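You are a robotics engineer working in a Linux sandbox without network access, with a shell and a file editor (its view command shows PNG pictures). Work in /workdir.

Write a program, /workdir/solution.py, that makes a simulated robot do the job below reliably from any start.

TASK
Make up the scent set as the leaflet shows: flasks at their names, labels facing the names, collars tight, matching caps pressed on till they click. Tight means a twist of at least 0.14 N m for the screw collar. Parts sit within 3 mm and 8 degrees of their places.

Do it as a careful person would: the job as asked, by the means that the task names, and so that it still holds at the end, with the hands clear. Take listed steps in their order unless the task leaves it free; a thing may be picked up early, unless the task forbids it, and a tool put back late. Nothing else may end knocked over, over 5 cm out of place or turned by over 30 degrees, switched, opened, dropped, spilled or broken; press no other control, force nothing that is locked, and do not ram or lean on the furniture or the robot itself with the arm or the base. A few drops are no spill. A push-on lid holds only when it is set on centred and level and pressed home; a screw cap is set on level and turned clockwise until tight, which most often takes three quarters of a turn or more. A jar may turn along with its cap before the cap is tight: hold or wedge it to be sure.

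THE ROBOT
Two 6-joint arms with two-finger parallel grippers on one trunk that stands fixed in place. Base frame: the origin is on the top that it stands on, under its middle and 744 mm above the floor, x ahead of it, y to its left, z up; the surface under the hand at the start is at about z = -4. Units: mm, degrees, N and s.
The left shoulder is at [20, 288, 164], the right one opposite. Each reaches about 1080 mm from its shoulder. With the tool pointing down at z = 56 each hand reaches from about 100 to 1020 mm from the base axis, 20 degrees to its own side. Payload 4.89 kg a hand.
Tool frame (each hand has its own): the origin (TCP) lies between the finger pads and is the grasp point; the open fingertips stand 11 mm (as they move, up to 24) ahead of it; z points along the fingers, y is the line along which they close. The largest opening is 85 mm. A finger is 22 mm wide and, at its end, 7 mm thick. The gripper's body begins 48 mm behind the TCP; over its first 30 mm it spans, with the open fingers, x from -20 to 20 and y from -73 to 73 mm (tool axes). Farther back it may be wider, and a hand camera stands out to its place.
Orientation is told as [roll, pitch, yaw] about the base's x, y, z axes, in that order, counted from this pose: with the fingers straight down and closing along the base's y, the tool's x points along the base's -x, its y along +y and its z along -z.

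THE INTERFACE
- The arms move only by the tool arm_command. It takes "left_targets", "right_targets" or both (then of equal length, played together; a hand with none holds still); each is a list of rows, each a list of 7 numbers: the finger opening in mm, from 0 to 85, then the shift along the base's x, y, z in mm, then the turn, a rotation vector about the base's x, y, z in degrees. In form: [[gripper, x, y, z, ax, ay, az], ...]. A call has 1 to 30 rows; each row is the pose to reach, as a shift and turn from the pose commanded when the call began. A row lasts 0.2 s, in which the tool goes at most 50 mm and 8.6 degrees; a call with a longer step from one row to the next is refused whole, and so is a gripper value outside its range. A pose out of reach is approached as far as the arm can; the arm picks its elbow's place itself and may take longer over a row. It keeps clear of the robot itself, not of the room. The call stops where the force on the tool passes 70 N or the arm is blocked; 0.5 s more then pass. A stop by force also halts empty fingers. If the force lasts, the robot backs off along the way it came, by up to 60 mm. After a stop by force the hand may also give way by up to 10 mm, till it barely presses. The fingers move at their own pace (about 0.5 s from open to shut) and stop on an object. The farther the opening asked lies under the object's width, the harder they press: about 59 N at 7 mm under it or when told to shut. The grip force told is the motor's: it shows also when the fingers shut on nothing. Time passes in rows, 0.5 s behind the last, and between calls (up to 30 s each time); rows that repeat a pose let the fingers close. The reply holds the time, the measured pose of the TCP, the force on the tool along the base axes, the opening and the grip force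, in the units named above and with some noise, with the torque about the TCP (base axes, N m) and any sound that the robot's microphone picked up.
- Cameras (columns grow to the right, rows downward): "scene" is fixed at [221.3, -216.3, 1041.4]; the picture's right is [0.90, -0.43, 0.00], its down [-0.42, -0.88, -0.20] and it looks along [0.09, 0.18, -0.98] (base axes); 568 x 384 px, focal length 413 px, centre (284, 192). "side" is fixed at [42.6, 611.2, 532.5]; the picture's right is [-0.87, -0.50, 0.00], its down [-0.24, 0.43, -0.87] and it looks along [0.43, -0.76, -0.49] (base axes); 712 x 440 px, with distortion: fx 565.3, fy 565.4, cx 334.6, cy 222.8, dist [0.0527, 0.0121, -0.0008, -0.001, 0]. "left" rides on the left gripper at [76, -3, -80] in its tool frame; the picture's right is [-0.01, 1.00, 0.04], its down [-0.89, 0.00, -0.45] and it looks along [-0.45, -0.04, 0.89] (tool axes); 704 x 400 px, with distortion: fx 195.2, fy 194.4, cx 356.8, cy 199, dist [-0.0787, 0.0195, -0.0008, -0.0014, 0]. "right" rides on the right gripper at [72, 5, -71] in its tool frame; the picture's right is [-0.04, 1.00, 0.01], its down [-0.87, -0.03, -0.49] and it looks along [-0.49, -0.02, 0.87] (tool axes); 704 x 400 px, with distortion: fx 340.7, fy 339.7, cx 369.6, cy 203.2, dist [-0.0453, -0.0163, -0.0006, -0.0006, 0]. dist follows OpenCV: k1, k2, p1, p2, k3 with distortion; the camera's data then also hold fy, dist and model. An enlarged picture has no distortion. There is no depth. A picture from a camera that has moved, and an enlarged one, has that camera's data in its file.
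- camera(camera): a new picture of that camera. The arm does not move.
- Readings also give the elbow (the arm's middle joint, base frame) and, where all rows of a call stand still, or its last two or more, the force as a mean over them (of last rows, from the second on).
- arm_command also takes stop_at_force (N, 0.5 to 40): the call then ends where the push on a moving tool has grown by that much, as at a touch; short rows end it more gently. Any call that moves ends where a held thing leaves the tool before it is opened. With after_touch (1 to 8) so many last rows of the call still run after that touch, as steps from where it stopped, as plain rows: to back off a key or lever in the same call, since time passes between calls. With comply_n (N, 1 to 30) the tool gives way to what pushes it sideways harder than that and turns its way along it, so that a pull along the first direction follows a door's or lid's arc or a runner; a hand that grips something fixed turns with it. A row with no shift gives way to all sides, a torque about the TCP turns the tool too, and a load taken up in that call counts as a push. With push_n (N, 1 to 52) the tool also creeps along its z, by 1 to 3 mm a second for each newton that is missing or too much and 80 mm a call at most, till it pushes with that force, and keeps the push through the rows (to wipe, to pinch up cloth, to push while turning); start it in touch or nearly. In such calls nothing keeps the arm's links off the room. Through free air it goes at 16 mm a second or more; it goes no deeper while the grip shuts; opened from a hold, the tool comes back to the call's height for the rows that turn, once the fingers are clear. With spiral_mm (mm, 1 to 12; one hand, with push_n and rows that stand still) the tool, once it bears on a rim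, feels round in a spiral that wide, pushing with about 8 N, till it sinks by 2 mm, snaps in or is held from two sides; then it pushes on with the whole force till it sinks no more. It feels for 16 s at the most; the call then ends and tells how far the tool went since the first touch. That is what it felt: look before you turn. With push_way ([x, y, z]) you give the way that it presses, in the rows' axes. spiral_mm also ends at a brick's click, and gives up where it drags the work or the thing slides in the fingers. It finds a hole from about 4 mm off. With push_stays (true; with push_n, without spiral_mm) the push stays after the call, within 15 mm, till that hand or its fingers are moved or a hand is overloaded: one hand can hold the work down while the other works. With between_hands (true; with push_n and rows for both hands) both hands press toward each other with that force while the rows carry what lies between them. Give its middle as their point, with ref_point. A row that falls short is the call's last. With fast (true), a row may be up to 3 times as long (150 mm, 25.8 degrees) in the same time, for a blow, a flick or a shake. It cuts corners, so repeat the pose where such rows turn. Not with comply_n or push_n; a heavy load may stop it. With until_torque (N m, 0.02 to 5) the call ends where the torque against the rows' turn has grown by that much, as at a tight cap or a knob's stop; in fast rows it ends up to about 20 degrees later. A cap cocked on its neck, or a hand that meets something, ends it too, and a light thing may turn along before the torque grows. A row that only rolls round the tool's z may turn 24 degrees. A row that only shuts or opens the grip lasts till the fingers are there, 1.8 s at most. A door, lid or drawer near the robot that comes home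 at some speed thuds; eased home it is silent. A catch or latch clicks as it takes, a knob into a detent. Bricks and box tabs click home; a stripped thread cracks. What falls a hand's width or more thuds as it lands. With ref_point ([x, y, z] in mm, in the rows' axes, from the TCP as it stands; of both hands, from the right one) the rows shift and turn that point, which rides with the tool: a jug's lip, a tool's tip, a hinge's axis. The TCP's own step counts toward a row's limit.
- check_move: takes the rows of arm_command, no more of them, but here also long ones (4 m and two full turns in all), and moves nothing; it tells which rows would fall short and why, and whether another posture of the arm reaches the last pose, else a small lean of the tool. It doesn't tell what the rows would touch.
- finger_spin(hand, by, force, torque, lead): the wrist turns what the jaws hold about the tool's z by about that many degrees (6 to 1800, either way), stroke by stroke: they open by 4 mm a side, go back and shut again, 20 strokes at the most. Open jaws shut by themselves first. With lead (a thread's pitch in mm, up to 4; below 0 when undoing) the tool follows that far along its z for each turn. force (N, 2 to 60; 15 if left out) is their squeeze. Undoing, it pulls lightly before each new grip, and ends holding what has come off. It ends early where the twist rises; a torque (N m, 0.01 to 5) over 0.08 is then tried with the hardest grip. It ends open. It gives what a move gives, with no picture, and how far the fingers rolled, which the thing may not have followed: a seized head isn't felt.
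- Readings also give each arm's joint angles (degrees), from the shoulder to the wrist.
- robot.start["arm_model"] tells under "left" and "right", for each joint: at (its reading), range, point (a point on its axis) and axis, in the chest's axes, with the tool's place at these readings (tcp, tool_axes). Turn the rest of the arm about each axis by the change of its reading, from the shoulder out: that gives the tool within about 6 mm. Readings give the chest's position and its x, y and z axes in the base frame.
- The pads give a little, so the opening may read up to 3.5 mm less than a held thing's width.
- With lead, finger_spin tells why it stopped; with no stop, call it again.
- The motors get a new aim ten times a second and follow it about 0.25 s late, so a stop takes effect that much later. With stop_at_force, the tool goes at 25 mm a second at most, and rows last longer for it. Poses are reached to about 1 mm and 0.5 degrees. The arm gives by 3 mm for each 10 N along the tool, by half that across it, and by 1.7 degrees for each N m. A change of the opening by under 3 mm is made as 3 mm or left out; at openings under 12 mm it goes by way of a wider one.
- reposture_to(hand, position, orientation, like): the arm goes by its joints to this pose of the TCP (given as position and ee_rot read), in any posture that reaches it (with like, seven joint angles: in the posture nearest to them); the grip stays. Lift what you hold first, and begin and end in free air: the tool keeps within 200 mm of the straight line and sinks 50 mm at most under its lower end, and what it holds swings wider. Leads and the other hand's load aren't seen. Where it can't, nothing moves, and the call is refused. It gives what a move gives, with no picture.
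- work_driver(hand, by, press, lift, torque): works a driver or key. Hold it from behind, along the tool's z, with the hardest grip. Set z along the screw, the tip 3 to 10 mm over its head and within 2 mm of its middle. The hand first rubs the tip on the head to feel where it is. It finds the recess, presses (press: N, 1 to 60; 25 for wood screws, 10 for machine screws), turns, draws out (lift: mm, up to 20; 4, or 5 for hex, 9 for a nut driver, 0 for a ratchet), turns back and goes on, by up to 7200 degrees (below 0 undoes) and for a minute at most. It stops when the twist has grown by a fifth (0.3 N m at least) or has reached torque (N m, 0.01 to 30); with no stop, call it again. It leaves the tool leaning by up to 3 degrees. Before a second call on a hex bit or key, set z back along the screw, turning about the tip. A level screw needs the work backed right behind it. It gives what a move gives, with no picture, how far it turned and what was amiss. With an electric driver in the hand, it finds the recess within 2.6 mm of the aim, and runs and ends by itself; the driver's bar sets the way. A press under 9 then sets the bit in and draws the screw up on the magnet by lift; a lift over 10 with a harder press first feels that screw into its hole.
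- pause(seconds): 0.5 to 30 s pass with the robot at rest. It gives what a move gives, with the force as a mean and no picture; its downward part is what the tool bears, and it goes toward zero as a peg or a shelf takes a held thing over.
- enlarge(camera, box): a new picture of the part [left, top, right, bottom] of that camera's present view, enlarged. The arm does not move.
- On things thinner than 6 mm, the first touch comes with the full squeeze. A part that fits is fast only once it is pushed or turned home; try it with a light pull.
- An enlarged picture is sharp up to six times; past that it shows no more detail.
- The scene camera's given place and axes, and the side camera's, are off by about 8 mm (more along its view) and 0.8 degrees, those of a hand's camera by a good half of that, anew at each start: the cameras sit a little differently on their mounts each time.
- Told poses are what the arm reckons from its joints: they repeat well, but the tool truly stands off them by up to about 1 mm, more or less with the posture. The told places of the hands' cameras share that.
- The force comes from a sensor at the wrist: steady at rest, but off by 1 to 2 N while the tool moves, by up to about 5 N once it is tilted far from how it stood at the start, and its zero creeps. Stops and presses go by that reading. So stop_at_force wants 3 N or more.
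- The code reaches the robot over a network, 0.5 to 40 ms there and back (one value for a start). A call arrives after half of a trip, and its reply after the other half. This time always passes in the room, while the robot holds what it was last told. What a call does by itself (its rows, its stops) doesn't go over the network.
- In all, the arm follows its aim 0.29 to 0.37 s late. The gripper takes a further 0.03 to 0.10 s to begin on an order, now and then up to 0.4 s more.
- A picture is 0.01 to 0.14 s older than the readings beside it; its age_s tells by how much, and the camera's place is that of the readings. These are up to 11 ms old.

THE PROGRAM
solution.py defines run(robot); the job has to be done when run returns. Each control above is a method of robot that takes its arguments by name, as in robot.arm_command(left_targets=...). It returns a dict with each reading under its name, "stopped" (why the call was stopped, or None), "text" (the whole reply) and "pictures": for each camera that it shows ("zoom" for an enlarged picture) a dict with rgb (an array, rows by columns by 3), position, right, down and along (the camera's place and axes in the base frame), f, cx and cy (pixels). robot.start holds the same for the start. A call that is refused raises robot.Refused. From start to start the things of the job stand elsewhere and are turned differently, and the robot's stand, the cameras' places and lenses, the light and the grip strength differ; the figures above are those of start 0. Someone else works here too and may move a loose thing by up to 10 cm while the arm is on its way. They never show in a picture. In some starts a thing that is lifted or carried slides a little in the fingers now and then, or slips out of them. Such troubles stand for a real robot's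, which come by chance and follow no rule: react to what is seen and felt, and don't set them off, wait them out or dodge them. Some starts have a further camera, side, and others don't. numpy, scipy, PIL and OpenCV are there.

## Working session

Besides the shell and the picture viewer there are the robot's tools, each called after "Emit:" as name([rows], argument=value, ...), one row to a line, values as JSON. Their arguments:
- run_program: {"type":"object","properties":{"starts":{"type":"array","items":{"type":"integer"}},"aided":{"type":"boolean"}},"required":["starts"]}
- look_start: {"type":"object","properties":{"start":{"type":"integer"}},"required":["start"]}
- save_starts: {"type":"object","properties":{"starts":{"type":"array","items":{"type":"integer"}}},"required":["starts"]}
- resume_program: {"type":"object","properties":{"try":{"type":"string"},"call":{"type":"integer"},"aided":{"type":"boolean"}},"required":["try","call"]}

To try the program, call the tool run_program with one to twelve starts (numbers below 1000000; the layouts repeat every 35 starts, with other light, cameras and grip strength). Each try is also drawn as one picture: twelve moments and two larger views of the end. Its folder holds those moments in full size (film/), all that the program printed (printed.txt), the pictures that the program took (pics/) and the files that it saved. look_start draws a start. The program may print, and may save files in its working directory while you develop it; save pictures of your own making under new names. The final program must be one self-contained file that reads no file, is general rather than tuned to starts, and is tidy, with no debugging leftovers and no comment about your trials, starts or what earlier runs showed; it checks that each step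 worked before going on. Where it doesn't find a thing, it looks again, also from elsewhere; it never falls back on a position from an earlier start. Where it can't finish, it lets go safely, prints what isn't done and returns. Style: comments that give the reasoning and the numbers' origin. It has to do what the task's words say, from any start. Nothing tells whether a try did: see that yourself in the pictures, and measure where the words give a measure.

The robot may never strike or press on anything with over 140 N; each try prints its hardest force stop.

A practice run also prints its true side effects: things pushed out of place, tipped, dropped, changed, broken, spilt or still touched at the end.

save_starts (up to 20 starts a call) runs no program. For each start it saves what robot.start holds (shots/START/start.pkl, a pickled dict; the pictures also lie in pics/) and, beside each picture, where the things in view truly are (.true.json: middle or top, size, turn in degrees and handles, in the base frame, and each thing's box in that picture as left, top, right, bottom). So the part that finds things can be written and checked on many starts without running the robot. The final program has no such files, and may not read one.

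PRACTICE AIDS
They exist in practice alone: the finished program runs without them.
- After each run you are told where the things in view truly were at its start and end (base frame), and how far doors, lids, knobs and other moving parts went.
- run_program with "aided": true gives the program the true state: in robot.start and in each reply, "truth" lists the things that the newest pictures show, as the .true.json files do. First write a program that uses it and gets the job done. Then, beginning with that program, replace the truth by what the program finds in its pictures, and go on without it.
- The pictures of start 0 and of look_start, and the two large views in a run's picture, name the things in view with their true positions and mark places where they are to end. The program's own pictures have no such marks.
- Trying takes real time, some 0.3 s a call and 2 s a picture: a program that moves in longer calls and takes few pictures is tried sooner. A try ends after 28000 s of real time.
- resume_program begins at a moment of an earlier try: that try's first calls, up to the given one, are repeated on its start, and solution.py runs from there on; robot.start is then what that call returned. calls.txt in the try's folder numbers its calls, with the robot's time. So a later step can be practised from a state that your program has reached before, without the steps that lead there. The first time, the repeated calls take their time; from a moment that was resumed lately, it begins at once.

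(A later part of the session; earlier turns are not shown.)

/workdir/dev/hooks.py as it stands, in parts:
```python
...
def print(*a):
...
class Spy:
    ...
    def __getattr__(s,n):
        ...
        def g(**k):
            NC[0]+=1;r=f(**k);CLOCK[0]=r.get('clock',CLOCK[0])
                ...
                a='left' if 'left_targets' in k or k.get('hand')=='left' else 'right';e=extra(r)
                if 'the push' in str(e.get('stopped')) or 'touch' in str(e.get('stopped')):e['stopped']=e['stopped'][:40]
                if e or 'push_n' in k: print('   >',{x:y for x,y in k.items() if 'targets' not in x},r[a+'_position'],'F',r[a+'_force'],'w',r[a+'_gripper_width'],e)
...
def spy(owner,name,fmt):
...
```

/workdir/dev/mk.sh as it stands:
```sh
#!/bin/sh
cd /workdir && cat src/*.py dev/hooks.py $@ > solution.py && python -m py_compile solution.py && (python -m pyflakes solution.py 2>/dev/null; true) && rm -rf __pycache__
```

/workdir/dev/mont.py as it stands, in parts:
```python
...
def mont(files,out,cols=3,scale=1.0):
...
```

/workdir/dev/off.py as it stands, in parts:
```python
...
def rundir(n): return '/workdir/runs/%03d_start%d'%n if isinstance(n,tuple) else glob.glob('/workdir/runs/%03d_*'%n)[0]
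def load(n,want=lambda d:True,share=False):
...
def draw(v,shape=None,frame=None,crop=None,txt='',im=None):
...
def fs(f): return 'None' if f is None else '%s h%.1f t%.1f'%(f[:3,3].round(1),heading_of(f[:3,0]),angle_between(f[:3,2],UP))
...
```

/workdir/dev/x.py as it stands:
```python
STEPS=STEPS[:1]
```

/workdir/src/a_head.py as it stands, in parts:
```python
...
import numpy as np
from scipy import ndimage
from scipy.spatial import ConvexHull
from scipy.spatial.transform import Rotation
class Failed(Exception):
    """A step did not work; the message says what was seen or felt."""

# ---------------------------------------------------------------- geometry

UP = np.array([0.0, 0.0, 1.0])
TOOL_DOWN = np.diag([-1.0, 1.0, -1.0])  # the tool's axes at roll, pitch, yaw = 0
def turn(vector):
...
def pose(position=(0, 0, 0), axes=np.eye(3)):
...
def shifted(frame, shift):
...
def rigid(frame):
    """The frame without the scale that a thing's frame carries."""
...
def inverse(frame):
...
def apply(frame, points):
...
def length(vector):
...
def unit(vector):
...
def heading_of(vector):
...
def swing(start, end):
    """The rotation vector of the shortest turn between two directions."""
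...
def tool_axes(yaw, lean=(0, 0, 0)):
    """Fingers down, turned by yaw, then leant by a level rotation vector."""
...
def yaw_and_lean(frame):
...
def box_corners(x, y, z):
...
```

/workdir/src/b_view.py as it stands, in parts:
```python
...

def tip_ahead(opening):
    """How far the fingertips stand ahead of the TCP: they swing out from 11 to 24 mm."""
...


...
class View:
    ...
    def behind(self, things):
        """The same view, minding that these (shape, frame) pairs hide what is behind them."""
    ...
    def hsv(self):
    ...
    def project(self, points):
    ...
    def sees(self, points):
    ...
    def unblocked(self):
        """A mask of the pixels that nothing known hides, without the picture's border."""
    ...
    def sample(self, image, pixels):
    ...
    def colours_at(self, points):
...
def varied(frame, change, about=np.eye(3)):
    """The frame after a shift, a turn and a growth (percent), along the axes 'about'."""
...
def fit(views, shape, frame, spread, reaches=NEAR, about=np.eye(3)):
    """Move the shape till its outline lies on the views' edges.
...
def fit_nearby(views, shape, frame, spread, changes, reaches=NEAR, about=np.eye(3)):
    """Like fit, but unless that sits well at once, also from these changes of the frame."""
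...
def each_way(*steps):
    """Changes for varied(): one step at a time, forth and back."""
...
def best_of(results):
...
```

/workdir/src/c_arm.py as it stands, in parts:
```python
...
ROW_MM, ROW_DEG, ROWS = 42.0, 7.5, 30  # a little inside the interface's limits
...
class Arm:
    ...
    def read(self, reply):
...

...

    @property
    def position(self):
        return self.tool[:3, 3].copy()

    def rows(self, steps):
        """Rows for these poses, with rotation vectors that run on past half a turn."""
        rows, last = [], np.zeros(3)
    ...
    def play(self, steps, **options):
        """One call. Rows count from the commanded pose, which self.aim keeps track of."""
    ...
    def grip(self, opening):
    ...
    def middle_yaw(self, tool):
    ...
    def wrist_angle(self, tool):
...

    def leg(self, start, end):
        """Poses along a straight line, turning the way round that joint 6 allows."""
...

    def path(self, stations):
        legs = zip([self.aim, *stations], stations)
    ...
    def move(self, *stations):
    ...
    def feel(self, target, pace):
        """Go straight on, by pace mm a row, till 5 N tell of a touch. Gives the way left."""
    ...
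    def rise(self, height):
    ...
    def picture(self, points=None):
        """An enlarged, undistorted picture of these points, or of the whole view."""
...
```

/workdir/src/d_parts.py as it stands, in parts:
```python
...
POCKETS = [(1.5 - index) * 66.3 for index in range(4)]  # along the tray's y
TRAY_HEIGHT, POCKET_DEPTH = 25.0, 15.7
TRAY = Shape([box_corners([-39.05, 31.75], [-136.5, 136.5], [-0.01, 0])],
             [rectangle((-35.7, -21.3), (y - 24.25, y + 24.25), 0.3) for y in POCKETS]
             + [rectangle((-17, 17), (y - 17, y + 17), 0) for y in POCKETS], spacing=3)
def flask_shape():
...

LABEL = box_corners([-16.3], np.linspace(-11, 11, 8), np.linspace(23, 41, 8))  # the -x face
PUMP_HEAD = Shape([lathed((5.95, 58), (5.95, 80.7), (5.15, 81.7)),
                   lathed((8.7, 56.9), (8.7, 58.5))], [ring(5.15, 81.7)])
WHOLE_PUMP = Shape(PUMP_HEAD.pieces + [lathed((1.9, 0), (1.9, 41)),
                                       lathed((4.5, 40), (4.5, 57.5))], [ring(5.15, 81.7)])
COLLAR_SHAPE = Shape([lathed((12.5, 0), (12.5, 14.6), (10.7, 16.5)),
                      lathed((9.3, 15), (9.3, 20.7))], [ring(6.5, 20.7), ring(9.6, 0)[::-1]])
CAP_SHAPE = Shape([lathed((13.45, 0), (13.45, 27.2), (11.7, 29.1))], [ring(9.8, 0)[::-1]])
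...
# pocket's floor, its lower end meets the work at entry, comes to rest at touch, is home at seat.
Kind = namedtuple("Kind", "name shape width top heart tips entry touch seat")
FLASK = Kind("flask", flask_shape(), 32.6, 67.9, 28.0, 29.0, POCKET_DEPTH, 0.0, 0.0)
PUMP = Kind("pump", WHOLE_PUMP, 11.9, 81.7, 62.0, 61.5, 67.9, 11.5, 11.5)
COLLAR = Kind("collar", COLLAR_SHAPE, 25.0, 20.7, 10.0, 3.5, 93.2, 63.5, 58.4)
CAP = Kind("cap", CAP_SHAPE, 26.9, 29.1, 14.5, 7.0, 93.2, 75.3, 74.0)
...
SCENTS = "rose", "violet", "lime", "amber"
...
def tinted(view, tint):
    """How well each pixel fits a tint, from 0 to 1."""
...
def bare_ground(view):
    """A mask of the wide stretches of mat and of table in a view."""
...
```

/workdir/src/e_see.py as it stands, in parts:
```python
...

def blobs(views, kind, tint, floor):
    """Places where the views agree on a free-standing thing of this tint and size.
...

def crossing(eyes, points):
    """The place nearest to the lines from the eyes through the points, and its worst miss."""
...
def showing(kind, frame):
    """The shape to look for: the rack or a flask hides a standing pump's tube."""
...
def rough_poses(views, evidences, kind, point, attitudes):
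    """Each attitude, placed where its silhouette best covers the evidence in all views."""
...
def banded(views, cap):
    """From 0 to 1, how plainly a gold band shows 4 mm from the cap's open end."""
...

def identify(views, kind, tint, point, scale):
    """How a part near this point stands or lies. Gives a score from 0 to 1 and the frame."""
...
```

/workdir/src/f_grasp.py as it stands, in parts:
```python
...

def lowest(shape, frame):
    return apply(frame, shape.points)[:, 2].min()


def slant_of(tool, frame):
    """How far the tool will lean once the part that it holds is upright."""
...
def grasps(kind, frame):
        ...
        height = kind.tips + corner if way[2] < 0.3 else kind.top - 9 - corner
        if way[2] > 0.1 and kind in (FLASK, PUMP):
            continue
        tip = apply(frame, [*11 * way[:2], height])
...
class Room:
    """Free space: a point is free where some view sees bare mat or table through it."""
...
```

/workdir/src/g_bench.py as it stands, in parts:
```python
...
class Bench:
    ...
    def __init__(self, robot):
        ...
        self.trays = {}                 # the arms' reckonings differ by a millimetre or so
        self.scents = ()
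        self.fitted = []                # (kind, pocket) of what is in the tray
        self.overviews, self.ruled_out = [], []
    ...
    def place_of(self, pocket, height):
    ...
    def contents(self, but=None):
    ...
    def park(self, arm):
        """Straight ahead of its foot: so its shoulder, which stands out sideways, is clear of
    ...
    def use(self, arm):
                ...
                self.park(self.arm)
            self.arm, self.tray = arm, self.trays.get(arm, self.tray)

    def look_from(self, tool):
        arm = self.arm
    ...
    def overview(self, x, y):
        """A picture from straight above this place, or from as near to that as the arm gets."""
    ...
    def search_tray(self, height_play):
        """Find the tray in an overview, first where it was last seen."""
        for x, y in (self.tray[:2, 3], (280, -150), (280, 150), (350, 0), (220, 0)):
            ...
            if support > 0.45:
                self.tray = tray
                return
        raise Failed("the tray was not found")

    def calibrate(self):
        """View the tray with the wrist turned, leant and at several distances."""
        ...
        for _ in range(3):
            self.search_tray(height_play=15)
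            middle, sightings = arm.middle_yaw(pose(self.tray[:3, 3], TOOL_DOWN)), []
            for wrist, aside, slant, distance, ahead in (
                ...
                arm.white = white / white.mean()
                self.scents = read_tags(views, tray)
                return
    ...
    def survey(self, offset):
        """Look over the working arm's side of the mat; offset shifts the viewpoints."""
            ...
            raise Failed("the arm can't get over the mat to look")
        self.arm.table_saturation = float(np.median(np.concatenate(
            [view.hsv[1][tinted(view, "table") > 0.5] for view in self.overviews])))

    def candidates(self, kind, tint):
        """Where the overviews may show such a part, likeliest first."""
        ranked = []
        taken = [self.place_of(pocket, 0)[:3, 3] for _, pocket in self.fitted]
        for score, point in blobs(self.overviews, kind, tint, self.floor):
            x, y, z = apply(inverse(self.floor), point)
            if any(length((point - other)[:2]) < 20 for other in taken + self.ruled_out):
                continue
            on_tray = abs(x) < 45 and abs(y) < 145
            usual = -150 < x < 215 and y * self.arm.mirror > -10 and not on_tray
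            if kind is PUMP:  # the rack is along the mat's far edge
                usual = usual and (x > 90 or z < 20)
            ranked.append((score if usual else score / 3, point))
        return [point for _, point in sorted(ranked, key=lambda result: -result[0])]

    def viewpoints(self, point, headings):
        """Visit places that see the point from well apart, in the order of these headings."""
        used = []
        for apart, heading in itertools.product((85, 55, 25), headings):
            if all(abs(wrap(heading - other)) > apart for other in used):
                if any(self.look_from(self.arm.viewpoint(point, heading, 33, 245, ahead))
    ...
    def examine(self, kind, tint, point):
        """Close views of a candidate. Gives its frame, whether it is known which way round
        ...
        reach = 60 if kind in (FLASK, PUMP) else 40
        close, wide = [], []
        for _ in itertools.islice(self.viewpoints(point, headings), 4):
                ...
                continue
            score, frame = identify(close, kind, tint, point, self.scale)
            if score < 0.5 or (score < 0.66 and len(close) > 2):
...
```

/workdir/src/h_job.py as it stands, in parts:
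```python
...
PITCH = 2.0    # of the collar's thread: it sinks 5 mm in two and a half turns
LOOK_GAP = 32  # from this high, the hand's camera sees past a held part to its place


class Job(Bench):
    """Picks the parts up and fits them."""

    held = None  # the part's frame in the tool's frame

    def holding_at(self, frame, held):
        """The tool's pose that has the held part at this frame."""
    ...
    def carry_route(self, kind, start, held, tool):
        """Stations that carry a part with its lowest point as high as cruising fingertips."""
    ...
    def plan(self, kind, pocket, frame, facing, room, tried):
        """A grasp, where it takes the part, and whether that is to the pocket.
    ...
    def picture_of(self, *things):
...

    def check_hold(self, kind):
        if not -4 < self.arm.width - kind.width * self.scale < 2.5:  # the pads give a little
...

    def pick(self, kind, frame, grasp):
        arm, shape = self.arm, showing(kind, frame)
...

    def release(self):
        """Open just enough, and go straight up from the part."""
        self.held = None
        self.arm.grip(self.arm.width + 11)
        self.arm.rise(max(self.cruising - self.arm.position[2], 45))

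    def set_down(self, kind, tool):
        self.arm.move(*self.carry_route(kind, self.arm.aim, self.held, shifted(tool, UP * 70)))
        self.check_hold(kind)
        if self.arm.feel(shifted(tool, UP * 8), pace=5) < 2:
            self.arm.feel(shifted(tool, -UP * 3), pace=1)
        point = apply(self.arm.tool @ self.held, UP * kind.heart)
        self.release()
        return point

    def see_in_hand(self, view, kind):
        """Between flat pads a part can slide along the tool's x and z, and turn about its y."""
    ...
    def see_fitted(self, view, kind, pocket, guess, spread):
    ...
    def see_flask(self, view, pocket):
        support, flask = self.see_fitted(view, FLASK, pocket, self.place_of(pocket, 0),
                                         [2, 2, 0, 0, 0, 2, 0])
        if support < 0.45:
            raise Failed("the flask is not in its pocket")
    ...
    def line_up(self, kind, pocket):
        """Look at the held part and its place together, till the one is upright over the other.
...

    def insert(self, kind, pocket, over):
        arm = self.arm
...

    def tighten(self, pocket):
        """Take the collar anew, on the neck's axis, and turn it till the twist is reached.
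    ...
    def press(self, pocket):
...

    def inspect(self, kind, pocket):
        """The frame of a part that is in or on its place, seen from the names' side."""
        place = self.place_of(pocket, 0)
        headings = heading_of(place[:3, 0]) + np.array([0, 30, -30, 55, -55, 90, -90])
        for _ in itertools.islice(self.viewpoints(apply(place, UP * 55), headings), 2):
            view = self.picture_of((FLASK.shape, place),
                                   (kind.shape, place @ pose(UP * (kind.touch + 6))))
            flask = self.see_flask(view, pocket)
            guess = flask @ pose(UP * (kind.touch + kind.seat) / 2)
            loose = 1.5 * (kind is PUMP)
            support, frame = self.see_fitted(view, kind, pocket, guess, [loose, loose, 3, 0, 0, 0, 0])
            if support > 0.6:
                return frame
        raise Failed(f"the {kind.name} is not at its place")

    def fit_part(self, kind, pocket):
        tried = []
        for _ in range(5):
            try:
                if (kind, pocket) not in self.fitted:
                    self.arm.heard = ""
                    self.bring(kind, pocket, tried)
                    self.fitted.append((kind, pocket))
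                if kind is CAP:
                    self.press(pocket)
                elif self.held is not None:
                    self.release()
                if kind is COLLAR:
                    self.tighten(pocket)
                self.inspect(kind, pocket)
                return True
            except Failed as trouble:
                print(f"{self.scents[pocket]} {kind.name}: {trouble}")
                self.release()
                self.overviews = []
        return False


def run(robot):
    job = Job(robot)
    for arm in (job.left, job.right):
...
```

```bash
cd /workdir && python - <<'E'
import re
def sub(path,a,b):
    s=open(path).read();assert s.count(a)==1,(path,a,s.count(a));open(path,'w').write(s.replace(a,b))
def between(path,a,b,new):
    s=open(path).read();i=s.index(a);j=s.index(b,i) if b else len(s);open(path,'w').write(s[:i]+new+s[j:])
open('dev/ed.py','w').write('''
def sub(path,a,b):
    path='/workdir/'+path
    s=open(path).read();assert s.count(a)==1,(path,a,s.count(a));open(path,'w').write(s.replace(a,b))
def between(path,a,b,new):
    path='/workdir/'+path
    s=open(path).read();i=s.index(a);j=s.index(b,i) if b else len(s);open(path,'w').write(s[:i]+new+s[j:])
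''')
sub('src/a_head.py','from scipy import ndimage\n','from scipy import ndimage, signal\n')
between('src/c_arm.py','    def leg(','    def path(','''    def line(self, start, end, count):
        """Places between two poses: straight, but bent round the foot, where the arm can't go."""
        places = np.linspace(start[:3, 3], end[:3, 3], count)
        out = (places - self.foot) * [1, 1, 0]
        least = np.linspace(*np.minimum(length(out[[0, -1]]), 300), count)
        return places + unit(out) * np.maximum(least - length(out), 0)[:, None]

    def leg(self, start, end):
        """Poses from start to end, a row apart, turning the way round that joint 6 allows."""
        yaws = [self.middle_yaw(tool) + self.wrist_angle(tool) for tool in (start, end)]
        leans = [yaw_and_lean(tool)[1] for tool in (start, end)]
        sweep = abs(yaws[1] - yaws[0]) + length(leans[1] - leans[0])
        way = 20 * length(np.diff(self.line(start, end, 21), axis=0)).max()
        count = int(max(way / ROW_MM, sweep / ROW_DEG)) + 2
        steps = zip(self.line(start, end, count),
                    np.linspace(*yaws, count), np.linspace(*leans, count))
        return [pose(place, tool_axes(yaw, lean)) for place, yaw, lean in steps][1:]

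''')
sub('src/d_parts.py',"LABEL = box_corners([-16.3], np.linspace(-11, 11, 8), np.linspace(23, 41, 8))  # the -x face\n",
 "LABEL = box_corners([-16.3], range(-9, 10, 2), range(19, 51))  # on a flask's -x face\n")
between('src/e_see.py','def blobs(','def crossing(','''GRID = 1.5  # the step of the maps that are searched for parts


def plane(floor, height):
    """A level grid over the mat and the table round it. floor is a frame under the tray."""
    x, y = np.mgrid[-260:260:GRID, -540:540:GRID]
    return apply(floor, np.dstack([x, y, np.full(x.shape, height)]))


def summits(score, points):
    """The (score, point) pairs of a map's peaks."""
    peaks = score == ndimage.maximum_filter(score, int(40 / GRID), mode="constant", cval=1)
    return [(worth, point) for worth, point in zip(score[peaks], points[peaks]) if worth > 0.03]


def blobs(views, kind, tint, floor):
    """Places where the views agree on a free-standing thing of this tint and size."""
    layers = []
    for view in views:
        seen, solid = view.unblocked(), 1 - bare_ground(view)
        layers.append(np.dstack([seen, seen * solid, seen * solid * tinted(view, tint)]))

    def blurred(image, size):
        return cv2.GaussianBlur(image, (0, 0), size / GRID)

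    def score(points):
        seen, solid, share = cv2.split(sum(view.sample(layer, view.project(points))
                                           for view, layer in zip(views, layers)))
        solid = ((solid + 0.01) / (seen + 0.01)) ** 4
        share = solid * np.sqrt(blurred(share / np.maximum(seen, 2), kind.width / 6))
        patch = blurred(share, kind.width * 0.3) - blurred(share, kind.width * 1.2)
        return patch * (1 - blurred(solid, 35)) ** 2

    planes = plane(floor, 7), plane(floor, TRAY_HEIGHT + 10)  # on the mat, and on the tray
    low, high = map(score, planes)
    return summits(np.maximum(low, high), np.where((low > high)[..., None], *planes))


def circles(views, points, radius):
    """How plainly the views show a level circle round each point of a plane, from 0 to 1.

    Edges are complex numbers with twice their heading, so that it is all one which side is dark.
    """
    edges, count = 0, 0
    for view in views:
        pixels = view.project(points)
        seen = view.sample(cv2.erode(view.unblocked(), np.ones((7, 7))), pixels)
        x, y = np.gradient(np.log(view.sample(view.rgb, pixels) + 20), axis=(0, 1))
        edge = ((x + 1j * y) ** 2).sum(2)
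        edges, count = edges + seen * edge / (abs(edge) + 0.06 ** 2), count + seen
    x, y = np.mgrid[-9:10, -9:10] * GRID
    rim = np.exp(-((np.hypot(x, y) - radius) / 1.2) ** 2)
    rim = rim / rim.sum() * np.exp(-2j * np.arctan2(y, x))
    return np.maximum(signal.fftconvolve(edges / np.maximum(count, 2), rim, "same").real, 0)


def standing_pumps(views, floor):
    """Pumps mirror the rack's colour, but their flange and top show as two circles.
    In the rack they hang 3 mm above the mat."""
    flanges, tops = plane(floor, 58 + 2), plane(floor, PUMP.top + 2)
    return summits(np.sqrt(circles(views, flanges, 8.7) * circles(views, tops, 5.7)), flanges)


''')
between('src/e_see.py','def identify(',None,'''def attitude_groups(kind):
    """Lists of like attitudes: first standing and lying, then propped up on something."""
    spins = range(0, 90, 22) if kind is FLASK else [0]
    quarters = range(0, 360, 90)
    plain = [([0], 0, range(0, 90, 10) if kind is FLASK else [0])]
    plain += [(range(yaw, yaw + 90, 9), 90, [0]) for yaw in quarters]
    if kind in (COLLAR, CAP):  # only these stay standing on their heads
        plain.append(([0], 180, [0]))
    propped = [(range(yaw, yaw + 90, 23), tilt, spins) for tilt in (20, 45, 70) for yaw in quarters]
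    for groups in (plain, propped):
        yield [[turn(UP * yaw) @ turn([tilt, 0, 0]) @ turn(UP * spin)
                for yaw in yaws for spin in spins] for yaws, tilt, spins in groups]


def identify(views, kind, tint, point, floor):
    """How a part near this point stands or lies. Gives a score from 0 to 1 and the frame."""
    evidences = [tinted(view, tint) for view in views]
    spread = [3, 3, 3, 4, 4, 4 * (kind is FLASK), 0]
    trials = [(0.0, None)]
    for handicap, groups in zip((0, 0.03), attitude_groups(kind)):
        roughs = [rough for attitudes in groups for rough in
                  rough_poses(views, evidences, kind, point, floor[:3, :3] @ attitudes)[:2]]
        for cover, rough in sorted(roughs, key=lambda result: -result[0])[:12]:
            if cover < 0.15:
                break
            support, frame = fit_nearby(views, showing(kind, rough), rough, spread,
                                        each_way(3, 3, 3), about=rigid(rough)[:3, :3])
            unmarked = 1 - banded(views, frame) if kind is CAP else 0
            if -16 < lowest(kind.shape, frame) - floor[2, 3] < 65:  # from the table to the rack
                trials.append((0.75 * support + 0.25 * cover - 0.15 * unmarked - handicap, frame))
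        if best_of(trials)[0] > 0.72:
            break
    return best_of(trials)


def bears_label(views, flask):
    """Whether the flask's -x face has the label, or None if no view shows that face.

    The glass mirrors the ground, so colour doesn't tell. But down a bare face the colour runs
    smoothly (it ripples by under 0.035), while paper and print make it jump (by over 0.09).
    """
    points, ripples = apply(flask, LABEL), []
    for view in views:
        facing = -unit(view.eye - points.mean(0)) @ unit(flask[:3, 0])
        if facing > 0.2 and view.sees(points).mean() > 0.8:
            profile = np.log(view.colours_at(points) + 20).reshape(10, -1, 3).mean(0)
            ripple = profile - ndimage.gaussian_filter1d(profile, 2.5, axis=0, mode="nearest")
            ripples.append((facing, length(ripple[3:-3]).mean()))
    return bool(best_of(ripples)[1] > 0.055) if ripples else None


def labelled(views, flask):
    """The flask's frame turned so that its label is on -x, or None if the views can't tell."""
    faces = [flask @ pose(axes=turn(UP * angle)) for angle in range(0, 360, 90)]
    labels = [bears_label(views, face) for face in faces]
    for mark in (True, None):  # the face that shows it, else the only one that isn't seen
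        if mark in labels:
            return faces[labels.index(mark)] if labels.count(mark) == 1 else None
    return None


''')
between('src/f_grasp.py','def lowest(','def slant_of','')
sub('src/b_view.py','def tip_ahead(','''def lowest(shape, frame):
    return apply(frame, shape.points)[:, 2].min()


def tip_ahead(''')
sub('src/f_grasp.py',"        if way[2] > 0.1 and kind in (FLASK, PUMP):\n","        if way[2] > 0.1 and kind is PUMP:  # the pads would lie on its flange\n")
between('src/g_bench.py','    @property\n    def floor','    @property\n    def cruising','''    @property
    def floor(self):
        """A frame on the mat under the tray."""
        return self.tray @ pose(-UP * TRAY_HEIGHT)

''')
sub('src/g_bench.py','''                self.tray = tray
                return
''','''                self.tray = tray
                return view
''')
sub('src/g_bench.py','"""Find the tray in an overview, first where it was last seen."""','"""Find the tray, first where it was last seen. Gives the overview that shows it."""')
sub('src/g_bench.py',"            self.search_tray(height_play=15)\n","            overview = self.search_tray(height_play=15)\n")
sub('src/g_bench.py',"                self.scents = read_tags","                arm.table_saturation = np.median(overview.hsv[1][tinted(overview, \"table\") > 0.5])\n                self.scents = read_tags")
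between('src/g_bench.py','        self.arm.table_saturation = float(','    def viewpoints','''
    def candidates(self, kind, tint):
        """Where the overviews may show such a part, likeliest first."""
        places, ranked = blobs(self.overviews, kind, tint, self.floor), []
        if kind is PUMP:  # the rack first, then whatever may be a fallen pump
            places = [(score / 2, point) for score, point in places]
            places += standing_pumps(self.overviews, self.floor)
        taken = [self.place_of(pocket, 0)[:3, 3] for _, pocket in self.fitted]
        for score, point in places:
            x, y, z = apply(inverse(self.floor), point)
            if any(length((point - other)[:2]) < 20 for other in taken + self.ruled_out):
                continue
            on_tray = abs(x) < 45 and abs(y) < 145
            usual = -150 < x < 215 and y * self.arm.mirror > -10 and not on_tray
            if z > 50:  # the rack is along the mat's far edge
                usual = usual and x > 90
            ranked.append((score if usual else score / 3, point))
        return [point for _, point in sorted(ranked, key=lambda result: -result[0])]

''')
sub('src/g_bench.py',"identify(close, kind, tint, point, self.scale)","identify(close, kind, tint, point, self.floor)")
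E
sed -i 's/P,sc)/P,tray@pose(-UP*25))/g' dev/c9.py; python dev/c9.py
```

```text
2 lime flask 0.78 other 0.44 wrong 0.59 [ 0.2 -0.4 -0.3] tilt 0.3/0 1.8s 1
2 amber flask 0.83 other 0.75 wrong 0.49 [0.3 0.4 0.3] tilt 89.8/90 2.1s None
2 spray pump 0.80 other 0.00 wrong 0.37 [-0.1  0.1 -0.4] tilt 0.5/0 0.3s 
2 screw collar 0.86 other 0.75 wrong 0.49 [-0.2  0.2 -0.1] tilt 0.5/0 1.4s 
2 green flask  0.89 other 0.63 wrong 0.25 [-0.3 -0.5 -0.5] tilt 0.7/0 1.5s 
6 rose flask 0.77 other 0.33 wrong 0.56 [ 0.1 -0.1  1. ] tilt 0.2/0 2.1s 0
6 amber flask 0.77 other 0.40 wrong 0.54 [ 1.   0.7 -0.1] tilt 0.1/0 2.1s 0
6 spray pump 0.78 other 0.32 wrong 0.30 [ 0.8  0.  -0.3] tilt 0.3/0 1.9s 
6 screw collar 0.86 other 0.76 wrong 0.45 [0.3 0.4 0.8] tilt 0.2/0 1.4s 
6 pink flask c 0.85 other 0.59 wrong 0.23 [0.1 0.  1.5] tilt 0.5/0 1.4s 
6 green flask  0.91 other 0.65 wrong 0.26 [-0.2 -0.5  1.2] tilt 0.6/0 1.5s 
6 orange flask 0.91 other 0.65 wrong 0.53 [0.5 0.2 0.9] tilt 0.6/0 1.4s 
10 rose flask 0.89 other 0.40 wrong 0.48 [-0.   0.1 -0.2] tilt 0.4/0 1.8s None
10 violet flask 0.79 other 0.35 wrong 0.59 [-0.6 -0.   0.4] tilt 0.3/0 2.1s 0
10 amber flask 0.83 other 0.37 wrong 0.53 [-0.4  0.7  0.1] tilt 0.2/0 1.8s 0
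10 spray pump 0.77 other 0.29 wrong 0.46 [-0.4 -0.4 -0.9] tilt 3.1/3 1.6s 
10 screw collar 0.86 other 0.73 wrong 0.52 [-0.2 -0.4 -0.6] tilt 1.0/0 1.3s 
10 pink flask c 0.95 other 0.68 wrong 0.23 [-0.1 -0.3  0.8] tilt 0.8/0 1.4s 
10 green flask  0.96 other 0.70 wrong 0.32 [-0.1 -0.4  0.5] tilt 0.4/0 1.4s 
10 orange flask 0.87 other 0.65 wrong 0.50 [-0.4 -0.2  1. ] tilt 0.6/0 1.4s 
14 rose flask 0.84 other 0.40 wrong 0.57 [-0.2  0.   1.2] tilt 0.3/0 1.7s 0
14 violet flask 0.81 other 0.39 wrong 0.60 [-0.3  0.   0.9] tilt 0.2/0 1.7s -1
14 spray pump 0.77 other 0.27 wrong 0.28 [ 0.3 -0.6  0.1] tilt 0.3/0 1.8s 
14 screw collar 0.83 other 0.72 wrong 0.48 [-0.4  0.  -0.2] tilt 0.2/0 1.4s 
14 pink flask c 0.87 other 0.61 wrong 0.25 [-0.5 -0.3  0.6] tilt 0.8/0 1.4s 
14 purple flask 0.84 other 0.63 wrong 0.24 [ 0.5 -0.   0.1] tilt 0.8/0 1.5s 
14 green flask  0.86 other 0.69 wrong 0.32 [-0.1  0.3 -0.4] tilt 90.0/90 1.3s 
17 violet flask 0.78 other 0.35 wrong 0.58 [-0.7 -0.1 -0.2] tilt 0.1/0 2.1s -1
17 spray pump 0.81 other 0.33 wrong 0.35 [-0.9 -0.4 -0.6] tilt 3.0/3 1.8s 
17 screw collar 0.93 other 0.80 wrong 0.51 [ 0.2 -0.5 -0.5] tilt 0.6/0 1.4s 
17 pink flask c 0.89 other 0.64 wrong 0.24 [ 0.6 -1.2  0.2] tilt 0.5/0 1.4s 
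17 green flask  0.94 other 0.67 wrong 0.32 [ 0.3 -1.3 -0.4] tilt 0.4/0 1.4s 
22 spray pump 0.80 other 0.00 wrong 0.35 [ 0.2  1.3 -0.3] tilt 0.2/0 0.2s 
22 screw collar 0.85 other 0.63 wrong 0.48 [ 0.9  0.5 -0.9] tilt 1.0/0 1.5s 
22 pink flask c 0.95 other 0.70 wrong 0.27 [ 0.8  0.2 -0.4] tilt 0.5/0 1.4s 
22 green flask  0.84 other 0.70 wrong 0.31 [ 0.5  0.7 -1.2] tilt 87.6/90 1.1s 
28 lime flask 0.80 other 0.38 wrong 0.59 [-0.  -0.9  0.3] tilt 0.2/0 1.7s 1
28 amber flask 0.77 other 0.66 wrong 0.46 [-1.3  0.1  1.1] tilt 89.5/90 2.1s 22
28 spray pump 0.83 other 0.26 wrong 0.33 [-1.2 -0.5  0.7] tilt 0.7/0 1.8s 
28 screw collar 0.88 other 0.76 wrong 0.40 [-0.9 -0.6 -0.2] tilt 0.7/0 1.4s 
28 purple flask 0.93 other 0.68 wrong 0.29 [-0.4 -0.8 -0. ] tilt 0.7/0 1.4s 
28 green flask  0.90 other 0.66 wrong 0.27 [-0.8 -0.2 -0.1] tilt 0.0/0 1.4s 
28 orange flask 0.93 other 0.67 wrong 0.55 [-1.1 -0.1  0.1] tilt 0.1/0 1.4s 
```

```bash
cd /workdir && cat > dev/reid.py <<'E'
"""re-run identify on a run's logged view sets: reid.py run start [min_view max_view]"""
exec(open('/workdir/dev/off.py').read())
import re,time
run,s=int(sys.argv[1]),int(sys.argv[2]);lo,hi=(int(a) for a in sys.argv[3:5]) if len(sys.argv)>3 else (0,9999)
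K={k.name:k for k in STEPS};ims=[]
for l in open(rundir((run,s))+'/log.txt'):
    m=re.search(r'identify (\w+) (\w+) (\[.*?\]) \[(.*?)\] (\S+)',l)
    if not m:continue
    ns=eval(m[3]);P=np.array(m[4].split(),float)
    if not lo<=ns[0]<=hi:continue
    W=load((run,s),lambda d:d['n'] in ns);d=W[0].d;t=time.time()
    W=[v.behind([(K[k].shape,d['tray']@pose([0,POCKETS[p],K[k].seat-POCKET_DEPTH])) for k,p in d['fitted']]) for v in W]
    sc,f=identify(W,K[m[1]],m[2],P,d['tray']@pose(-UP*25))
    print(m[1],m[2],ns,m[5],'-> %.2f'%sc,fs(f),'%.1fs'%(time.time()-t))
    ims+=[draw(v,K[m[1]].shape,f if f is not None else pose(P),220,'%d %.2f'%(v.n,sc)) for v in W]
mont(ims,'dev/m1.png',8)
E
python dev/reid.py 13 27 60 135
```

```text
flask amber [71, 73] 0.52 -> 0.81 [176.2 394.    2.1] h45.5 t24.0 5.8s
flask amber [71, 73, 75] 0.45 -> 0.78 [176.  393.9   1.8] h-47.3 t23.7 8.4s
flask amber [77, 79] 0.28 -> 0.27 [415.7 -93.7  24.1] h-75.4 t88.2 5.8s
flask amber [81, 83] 0.37 -> 0.39 [364.2 570.   27.8] h162.3 t43.4 5.8s
flask amber [85, 87] 0.41 -> 0.40 [120.6 580.8  14.5] h58.4 t0.7 5.7s
flask amber [96, 98] 0.53 -> 0.83 [176.2 393.3   1.8] h-47.9 t23.3 5.6s
flask amber [100, 102] 0.29 -> 0.25 [ 445.3 -108.6   24.9] h-101.4 t93.0 5.8s
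flask amber [104, 106] 0.39 -> 0.40 [412.4 252.5  16.5] h-174.5 t89.1 5.9s
flask amber [108, 110] 0.40 -> 0.39 [395.3 435.8  21. ] h-0.6 t84.8 5.9s
flask amber [112, 114] 0.46 -> 0.46 [369.6 602.2  19.7] h76.4 t1.9 6.0s
flask amber [116, 118] 0.38 -> 0.38 [127.5 577.8  14.1] h53.0 t0.6 5.9s
flask amber [127, 129] 0.52 -> 0.79 [176.1 392.7   1.3] h-48.1 t23.4 5.9s
flask amber [127, 129, 131] 0.47 -> 0.79 [176.1 392.7   1.2] h-48.1 t23.4 8.6s
flask amber [133, 135] 0.28 -> 0.29 [ 357.8 -109.3   28.4] h102.3 t93.2 5.9s
```

```bash
cd /workdir && python - <<'E'
exec(open('dev/ed.py').read())
between('src/d_parts.py','Kind = namedtuple','STEPS = ','''# sure is a score of identify() that the part reaches and its look-alikes don't.
Kind = namedtuple("Kind", "name shape width top heart tips entry touch seat sure")
FLASK = Kind("flask", flask_shape(), 32.6, 67.9, 28.0, 29.0, POCKET_DEPTH, 0.0, 0.0, 0.58)
PUMP = Kind("pump", WHOLE_PUMP, 11.9, 81.7, 62.0, 61.5, 67.9, 11.5, 11.5, 0.62)
COLLAR = Kind("collar", COLLAR_SHAPE, 25.0, 20.7, 10.0, 3.5, 93.2, 63.5, 58.4, 0.66)
CAP = Kind("cap", CAP_SHAPE, 26.9, 29.1, 14.5, 7.0, 93.2, 75.3, 74.0, 0.68)
''')
between('src/g_bench.py','        close, wide = [], []',None,'''        close, wide, found = [], [], None
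        for _ in itertools.islice(self.viewpoints(point, headings), 4):
            close.append(self.arm.picture(point + box_corners(*[(-reach, reach)] * 2, [-20, 20]))
                         .behind(self.contents()))
            wide.append(self.arm.picture(point + box_corners(*[(-150, 150)] * 2, [0])))
            if len(close) < 2:
                continue
            score, frame = identify(close, kind, tint, point, self.floor)
            if score >= kind.sure:
                frame = straightened(kind, frame)
                facing = labelled(close, frame) if kind is FLASK else frame
                found = (frame if facing is None else facing, facing is not None,
                         Room(self.overviews + wide, self.floor, kind, frame))
                if facing is not None or frame[2, 2] < 0.7:
                    break
            elif score < kind.sure - 0.12 or len(close) > 2:  # a near miss gets a third view
                break
        return found

    def find(self, kind, tint, hint):
        """Find a loose part; where it isn't, look again and from other places."""
        if hint is not None and (found := self.examine(kind, tint, hint)):
            return found
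        for offset, count in ((None, 2), (0, 5), (90, 7)):
            if offset is not None:
                self.survey(offset)
            for point in self.candidates(kind, tint)[:count] if self.overviews else ():
                self.ruled_out.append(point)
                if found := self.examine(kind, tint, point):
                    return found
        raise BeyondArm(f"the {self.arm.side} arm finds no {kind.name}")


''')
sub('src/a_head.py','''

# ---------------------------------------------------------------- geometry''','''

class BeyondArm(Failed):
    """The arm at work can't find or reach a part; the other arm may."""


# ---------------------------------------------------------------- geometry''')
sub('src/e_see.py','def bears_label(','''def straightened(kind, frame):
    """The frame set upright, if it is off that by no more than a fit's noise."""
    tilt = swing(frame[:3, 2], UP)
    if length(tilt) > (1.8 if kind is PUMP else 4):
        return frame
    return varied(frame @ pose(UP * kind.heart), [0, 0, 0, *tilt, 0]) @ pose(-UP * kind.heart)


def bears_label(''')
sub('src/h_job.py',"    held = None  # the part's frame in the tool's frame\n","""    held = None    # the held part's frame in the tool's frame
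    origin = None  # where the part that is being fitted was last at rest
""")
between('src/h_job.py','    def check_hold','    def pick','''    def holds(self, kind):
        return -4 < self.arm.width - kind.width * self.scale < 2.5  # the pads give a little

    def check_hold(self, kind):
        if not self.holds(kind):
            raise Failed(f"the fingers, {self.arm.width:.0f} mm apart, don't hold the {kind.name}")

''')
between('src/h_job.py','    def release','    def see_in_hand','''    def release(self):
        """Open just enough, and go straight up from the part."""
        self.held = None
        self.arm.grip(self.arm.width + 11)
        self.arm.rise(max(self.cruising + 15 - self.arm.position[2], 0))

    def set_down(self, kind, tool):
        self.arm.move(*self.carry_route(kind, self.arm.aim, self.held, shifted(tool, UP * 70)))
        self.check_hold(kind)
        if self.arm.feel(shifted(tool, UP * 10), pace=5) < 2:
            self.arm.feel(shifted(tool, -UP * 14), pace=1.5)  # the table is 11 mm under the mat
        self.origin = self.arm.tool @ self.held
        self.release()

''')
between('src/h_job.py','    def insert','    def tighten','''    def is_down(self, kind, pocket):
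        """Whether the held part has come to rest in its place. One that has slid in the
        fingers gets there early, so look at it if the hand is still too high."""
        def gap():
            return (self.arm.tool @ self.held)[2, 3] - self.place_of(pocket, kind.touch)[2, 3]

        self.check_hold(kind)
        if gap() > 2:
            view = self.picture_of((kind.shape, self.arm.tool @ self.held))
            sockets = self.contents() + [(TRAY, self.tray)] if kind in (FLASK, PUMP) else []
            self.see_in_hand(view.behind(sockets), kind)
        return gap() < 2

    def insert(self, kind, pocket, over):
        arm = self.arm
        arm.move(*self.carry_route(kind, arm.aim, self.held, over))
        for attempt in range(5):
            entry, rest = self.line_up(kind, pocket)
            arm.move(shifted(entry, UP * 8))
            # The collar's narrow top has to be round the pump before it goes over to the neck.
            half_way = shifted(entry, -UP * min(21, kind.entry - kind.touch - 6))
            if arm.feel(half_way, pace=2) < 1.5:
                arm.feel(shifted(rest, -UP * 3), pace=1.5)
            if self.is_down(kind, pocket):
                return
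            if attempt and kind is not PUMP:  # feeling round would only turn a pump in the fingers
                arm.play([arm.aim] * 3, push_n=8, spiral_mm=2.5)
                arm.aim = arm.tool
                if self.is_down(kind, pocket):
                    return
            arm.rise(entry[2, 3] + LOOK_GAP - arm.position[2])
        raise Failed(f"the {kind.name} does not go in")

    def bring(self, kind, pocket, tried):
        """Fetch a part and lower it into its place. It is still held at the end."""
        tint = {PUMP: "pale", COLLAR: "gold"}.get(kind, self.scents[pocket])
        for _ in range(4):
            hint = None if self.origin is None else apply(self.origin, UP * kind.heart)
            self.origin, facing, room = self.find(kind, tint, hint)
            grasp, target, direct = self.plan(kind, pocket, self.origin, facing, room, tried)
            tried.append(grasp)
            self.pick(kind, self.origin, grasp)
            if direct:
                return self.insert(kind, pocket, target)
            self.set_down(kind, target)
        raise Failed(f"the {kind.name} does not stay standing")

''')
between('src/h_job.py','    def inspect',None,'''    def inspect(self, kind, pocket):
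        """The frame of a part that is in or on its place, seen from the names' side.
        A part that isn't there counts as loose again."""
        headings = heading_of(self.tray[:3, 0]) + np.array([0, 30, -30, 55, -55, 15, -15])
        for second in (False, True):
            if second:
                self.search_tray(height_play=0)
            place = self.place_of(pocket, 0)
            for _ in itertools.islice(self.viewpoints(apply(place, UP * 55), headings), 2):
                view = self.picture_of((FLASK.shape, place),
                                       (kind.shape, place @ pose(UP * (kind.touch + 6))))
                standing, flask = self.see_fitted(view, FLASK, pocket, place, IN_POCKET)
                loose = 1.5 * (kind is PUMP)
                support, frame = self.see_fitted(view, kind, pocket,
                                                 flask @ pose(UP * (kind.touch + kind.seat) / 2),
                                                 [loose, loose, 3, 0, 0, 0, 0])
                turned = kind is FLASK and bears_label([view], flask) is False
                if min(standing, support) > 0.55 and not turned:
                    return frame
        self.fitted.remove((kind, pocket))
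        self.origin = self.place_of(pocket, kind.touch)
        raise Failed(f"the {kind.name} is not seen to sit right")

    def finish(self, kind, pocket):
        """Let go of a part that rests in its place, make it fast, and see that it is home."""
        if kind is CAP:
            self.press(pocket)
        elif self.held is not None:
            self.release()
        if kind is COLLAR:
            self.tighten(pocket)
        proud = self.inspect(kind, pocket)[2, 3] - self.place_of(pocket, kind.seat)[2, 3]
        if proud > 2.5:
            raise Failed(f"the {kind.name} sits {proud:.1f} mm too high")

    def let_go(self, kind):
        """After a mishap: put back what is still held, and lift the hand clear."""
        with contextlib.suppress(Failed):
            if self.held is not None and self.holds(kind):
                self.set_down(kind, self.holding_at(self.origin, self.held))
        self.release()

    def fit_part(self, kind, pocket):
        """Flasks and pumps are laid out to the left of the tray, collars and caps to its right."""
        self.origin = None
        self.left.heard = self.right.heard = ""
        for arm in (self.left, self.right)[::1 if kind in (FLASK, PUMP) else -1]:
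            self.use(arm)
            tried = []
            for _ in range(5):
                try:
                    if (kind, pocket) not in self.fitted:
                        self.bring(kind, pocket, tried)
                        self.fitted.append((kind, pocket))
                    self.finish(kind, pocket)
                    return True
                except Failed as trouble:
                    print(f"{self.scents[pocket]} {kind.name}: {trouble}")
                    self.let_go(kind)
                    self.overviews = []
                    if isinstance(trouble, BeyondArm):
                        break
        return False


def run(robot):
    job, done = Job(robot), []
    try:
        for arm in (job.left, job.right):
            job.park(arm)
        for arm in (job.right, job.left):
            job.use(arm)
            job.calibrate()
        pockets = range(len(POCKETS))
        for kind in STEPS:
            job.overviews = []
            # Nothing is built on a step that has failed.
            pockets = [pocket for pocket in pockets if job.fit_part(kind, pocket)]
            done += [(kind, pocket) for pocket in pockets]
        job.park(job.arm)
    except (Failed, robot.Refused) as trouble:
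        print(f"Stopped: {trouble}")
    for kind, pocket in itertools.product(STEPS, range(len(POCKETS))):
        if (kind, pocket) not in done:
            print(f"Not done: the {job.scents[pocket]} {kind.name}")
''')
sub('src/h_job.py',"""        support, flask = self.see_fitted(view, FLASK, pocket, self.place_of(pocket, 0),
                                         [2, 2, 0, 0, 0, 2, 0])
""","""        support, flask = self.see_fitted(view, FLASK, pocket, self.place_of(pocket, 0), IN_POCKET)
""")
sub('src/h_job.py',"to its place\n\n\nclass","to its place\nIN_POCKET = [2, 2, 0, 0, 0, 2, 0]  # a flask's play there, as a spread for fit()\n\n\nclass")
sub('src/g_bench.py',"        self.scents = ()\n","        self.scents = SCENTS            # pocket by pocket, once the name tags are read\n")
sub('src/g_bench.py',"            self.arm, self.tray = arm, self.trays.get(arm, self.tray)\n","            self.arm, self.tray = arm, self.trays.get(arm, self.tray)\n            self.overviews = []\n")
sub('dev/hooks.py',"if 'the push' in str(e.get('stopped')) or 'touch' in str(e.get('stopped')):e['stopped']=e['stopped'][:40]","if 'changed by as' in str(e.get('stopped')):e['stopped']='touch'")
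sub('dev/hooks.py',"_ji=Job","spy(Job,'is_down',lambda r,j,k,p:(r,'gap %.1f'%((j.arm.tool@j.held)[2,3]-j.place_of(p,k.touch)[2,3])))\nspy(Job,'inspect',lambda r,j,k,p:(apply(inverse(j.place_of(p,k.seat)),r[:3,3]),))\n_ji=Job")
E
dev/mk.sh
```

```text
(no output)
```

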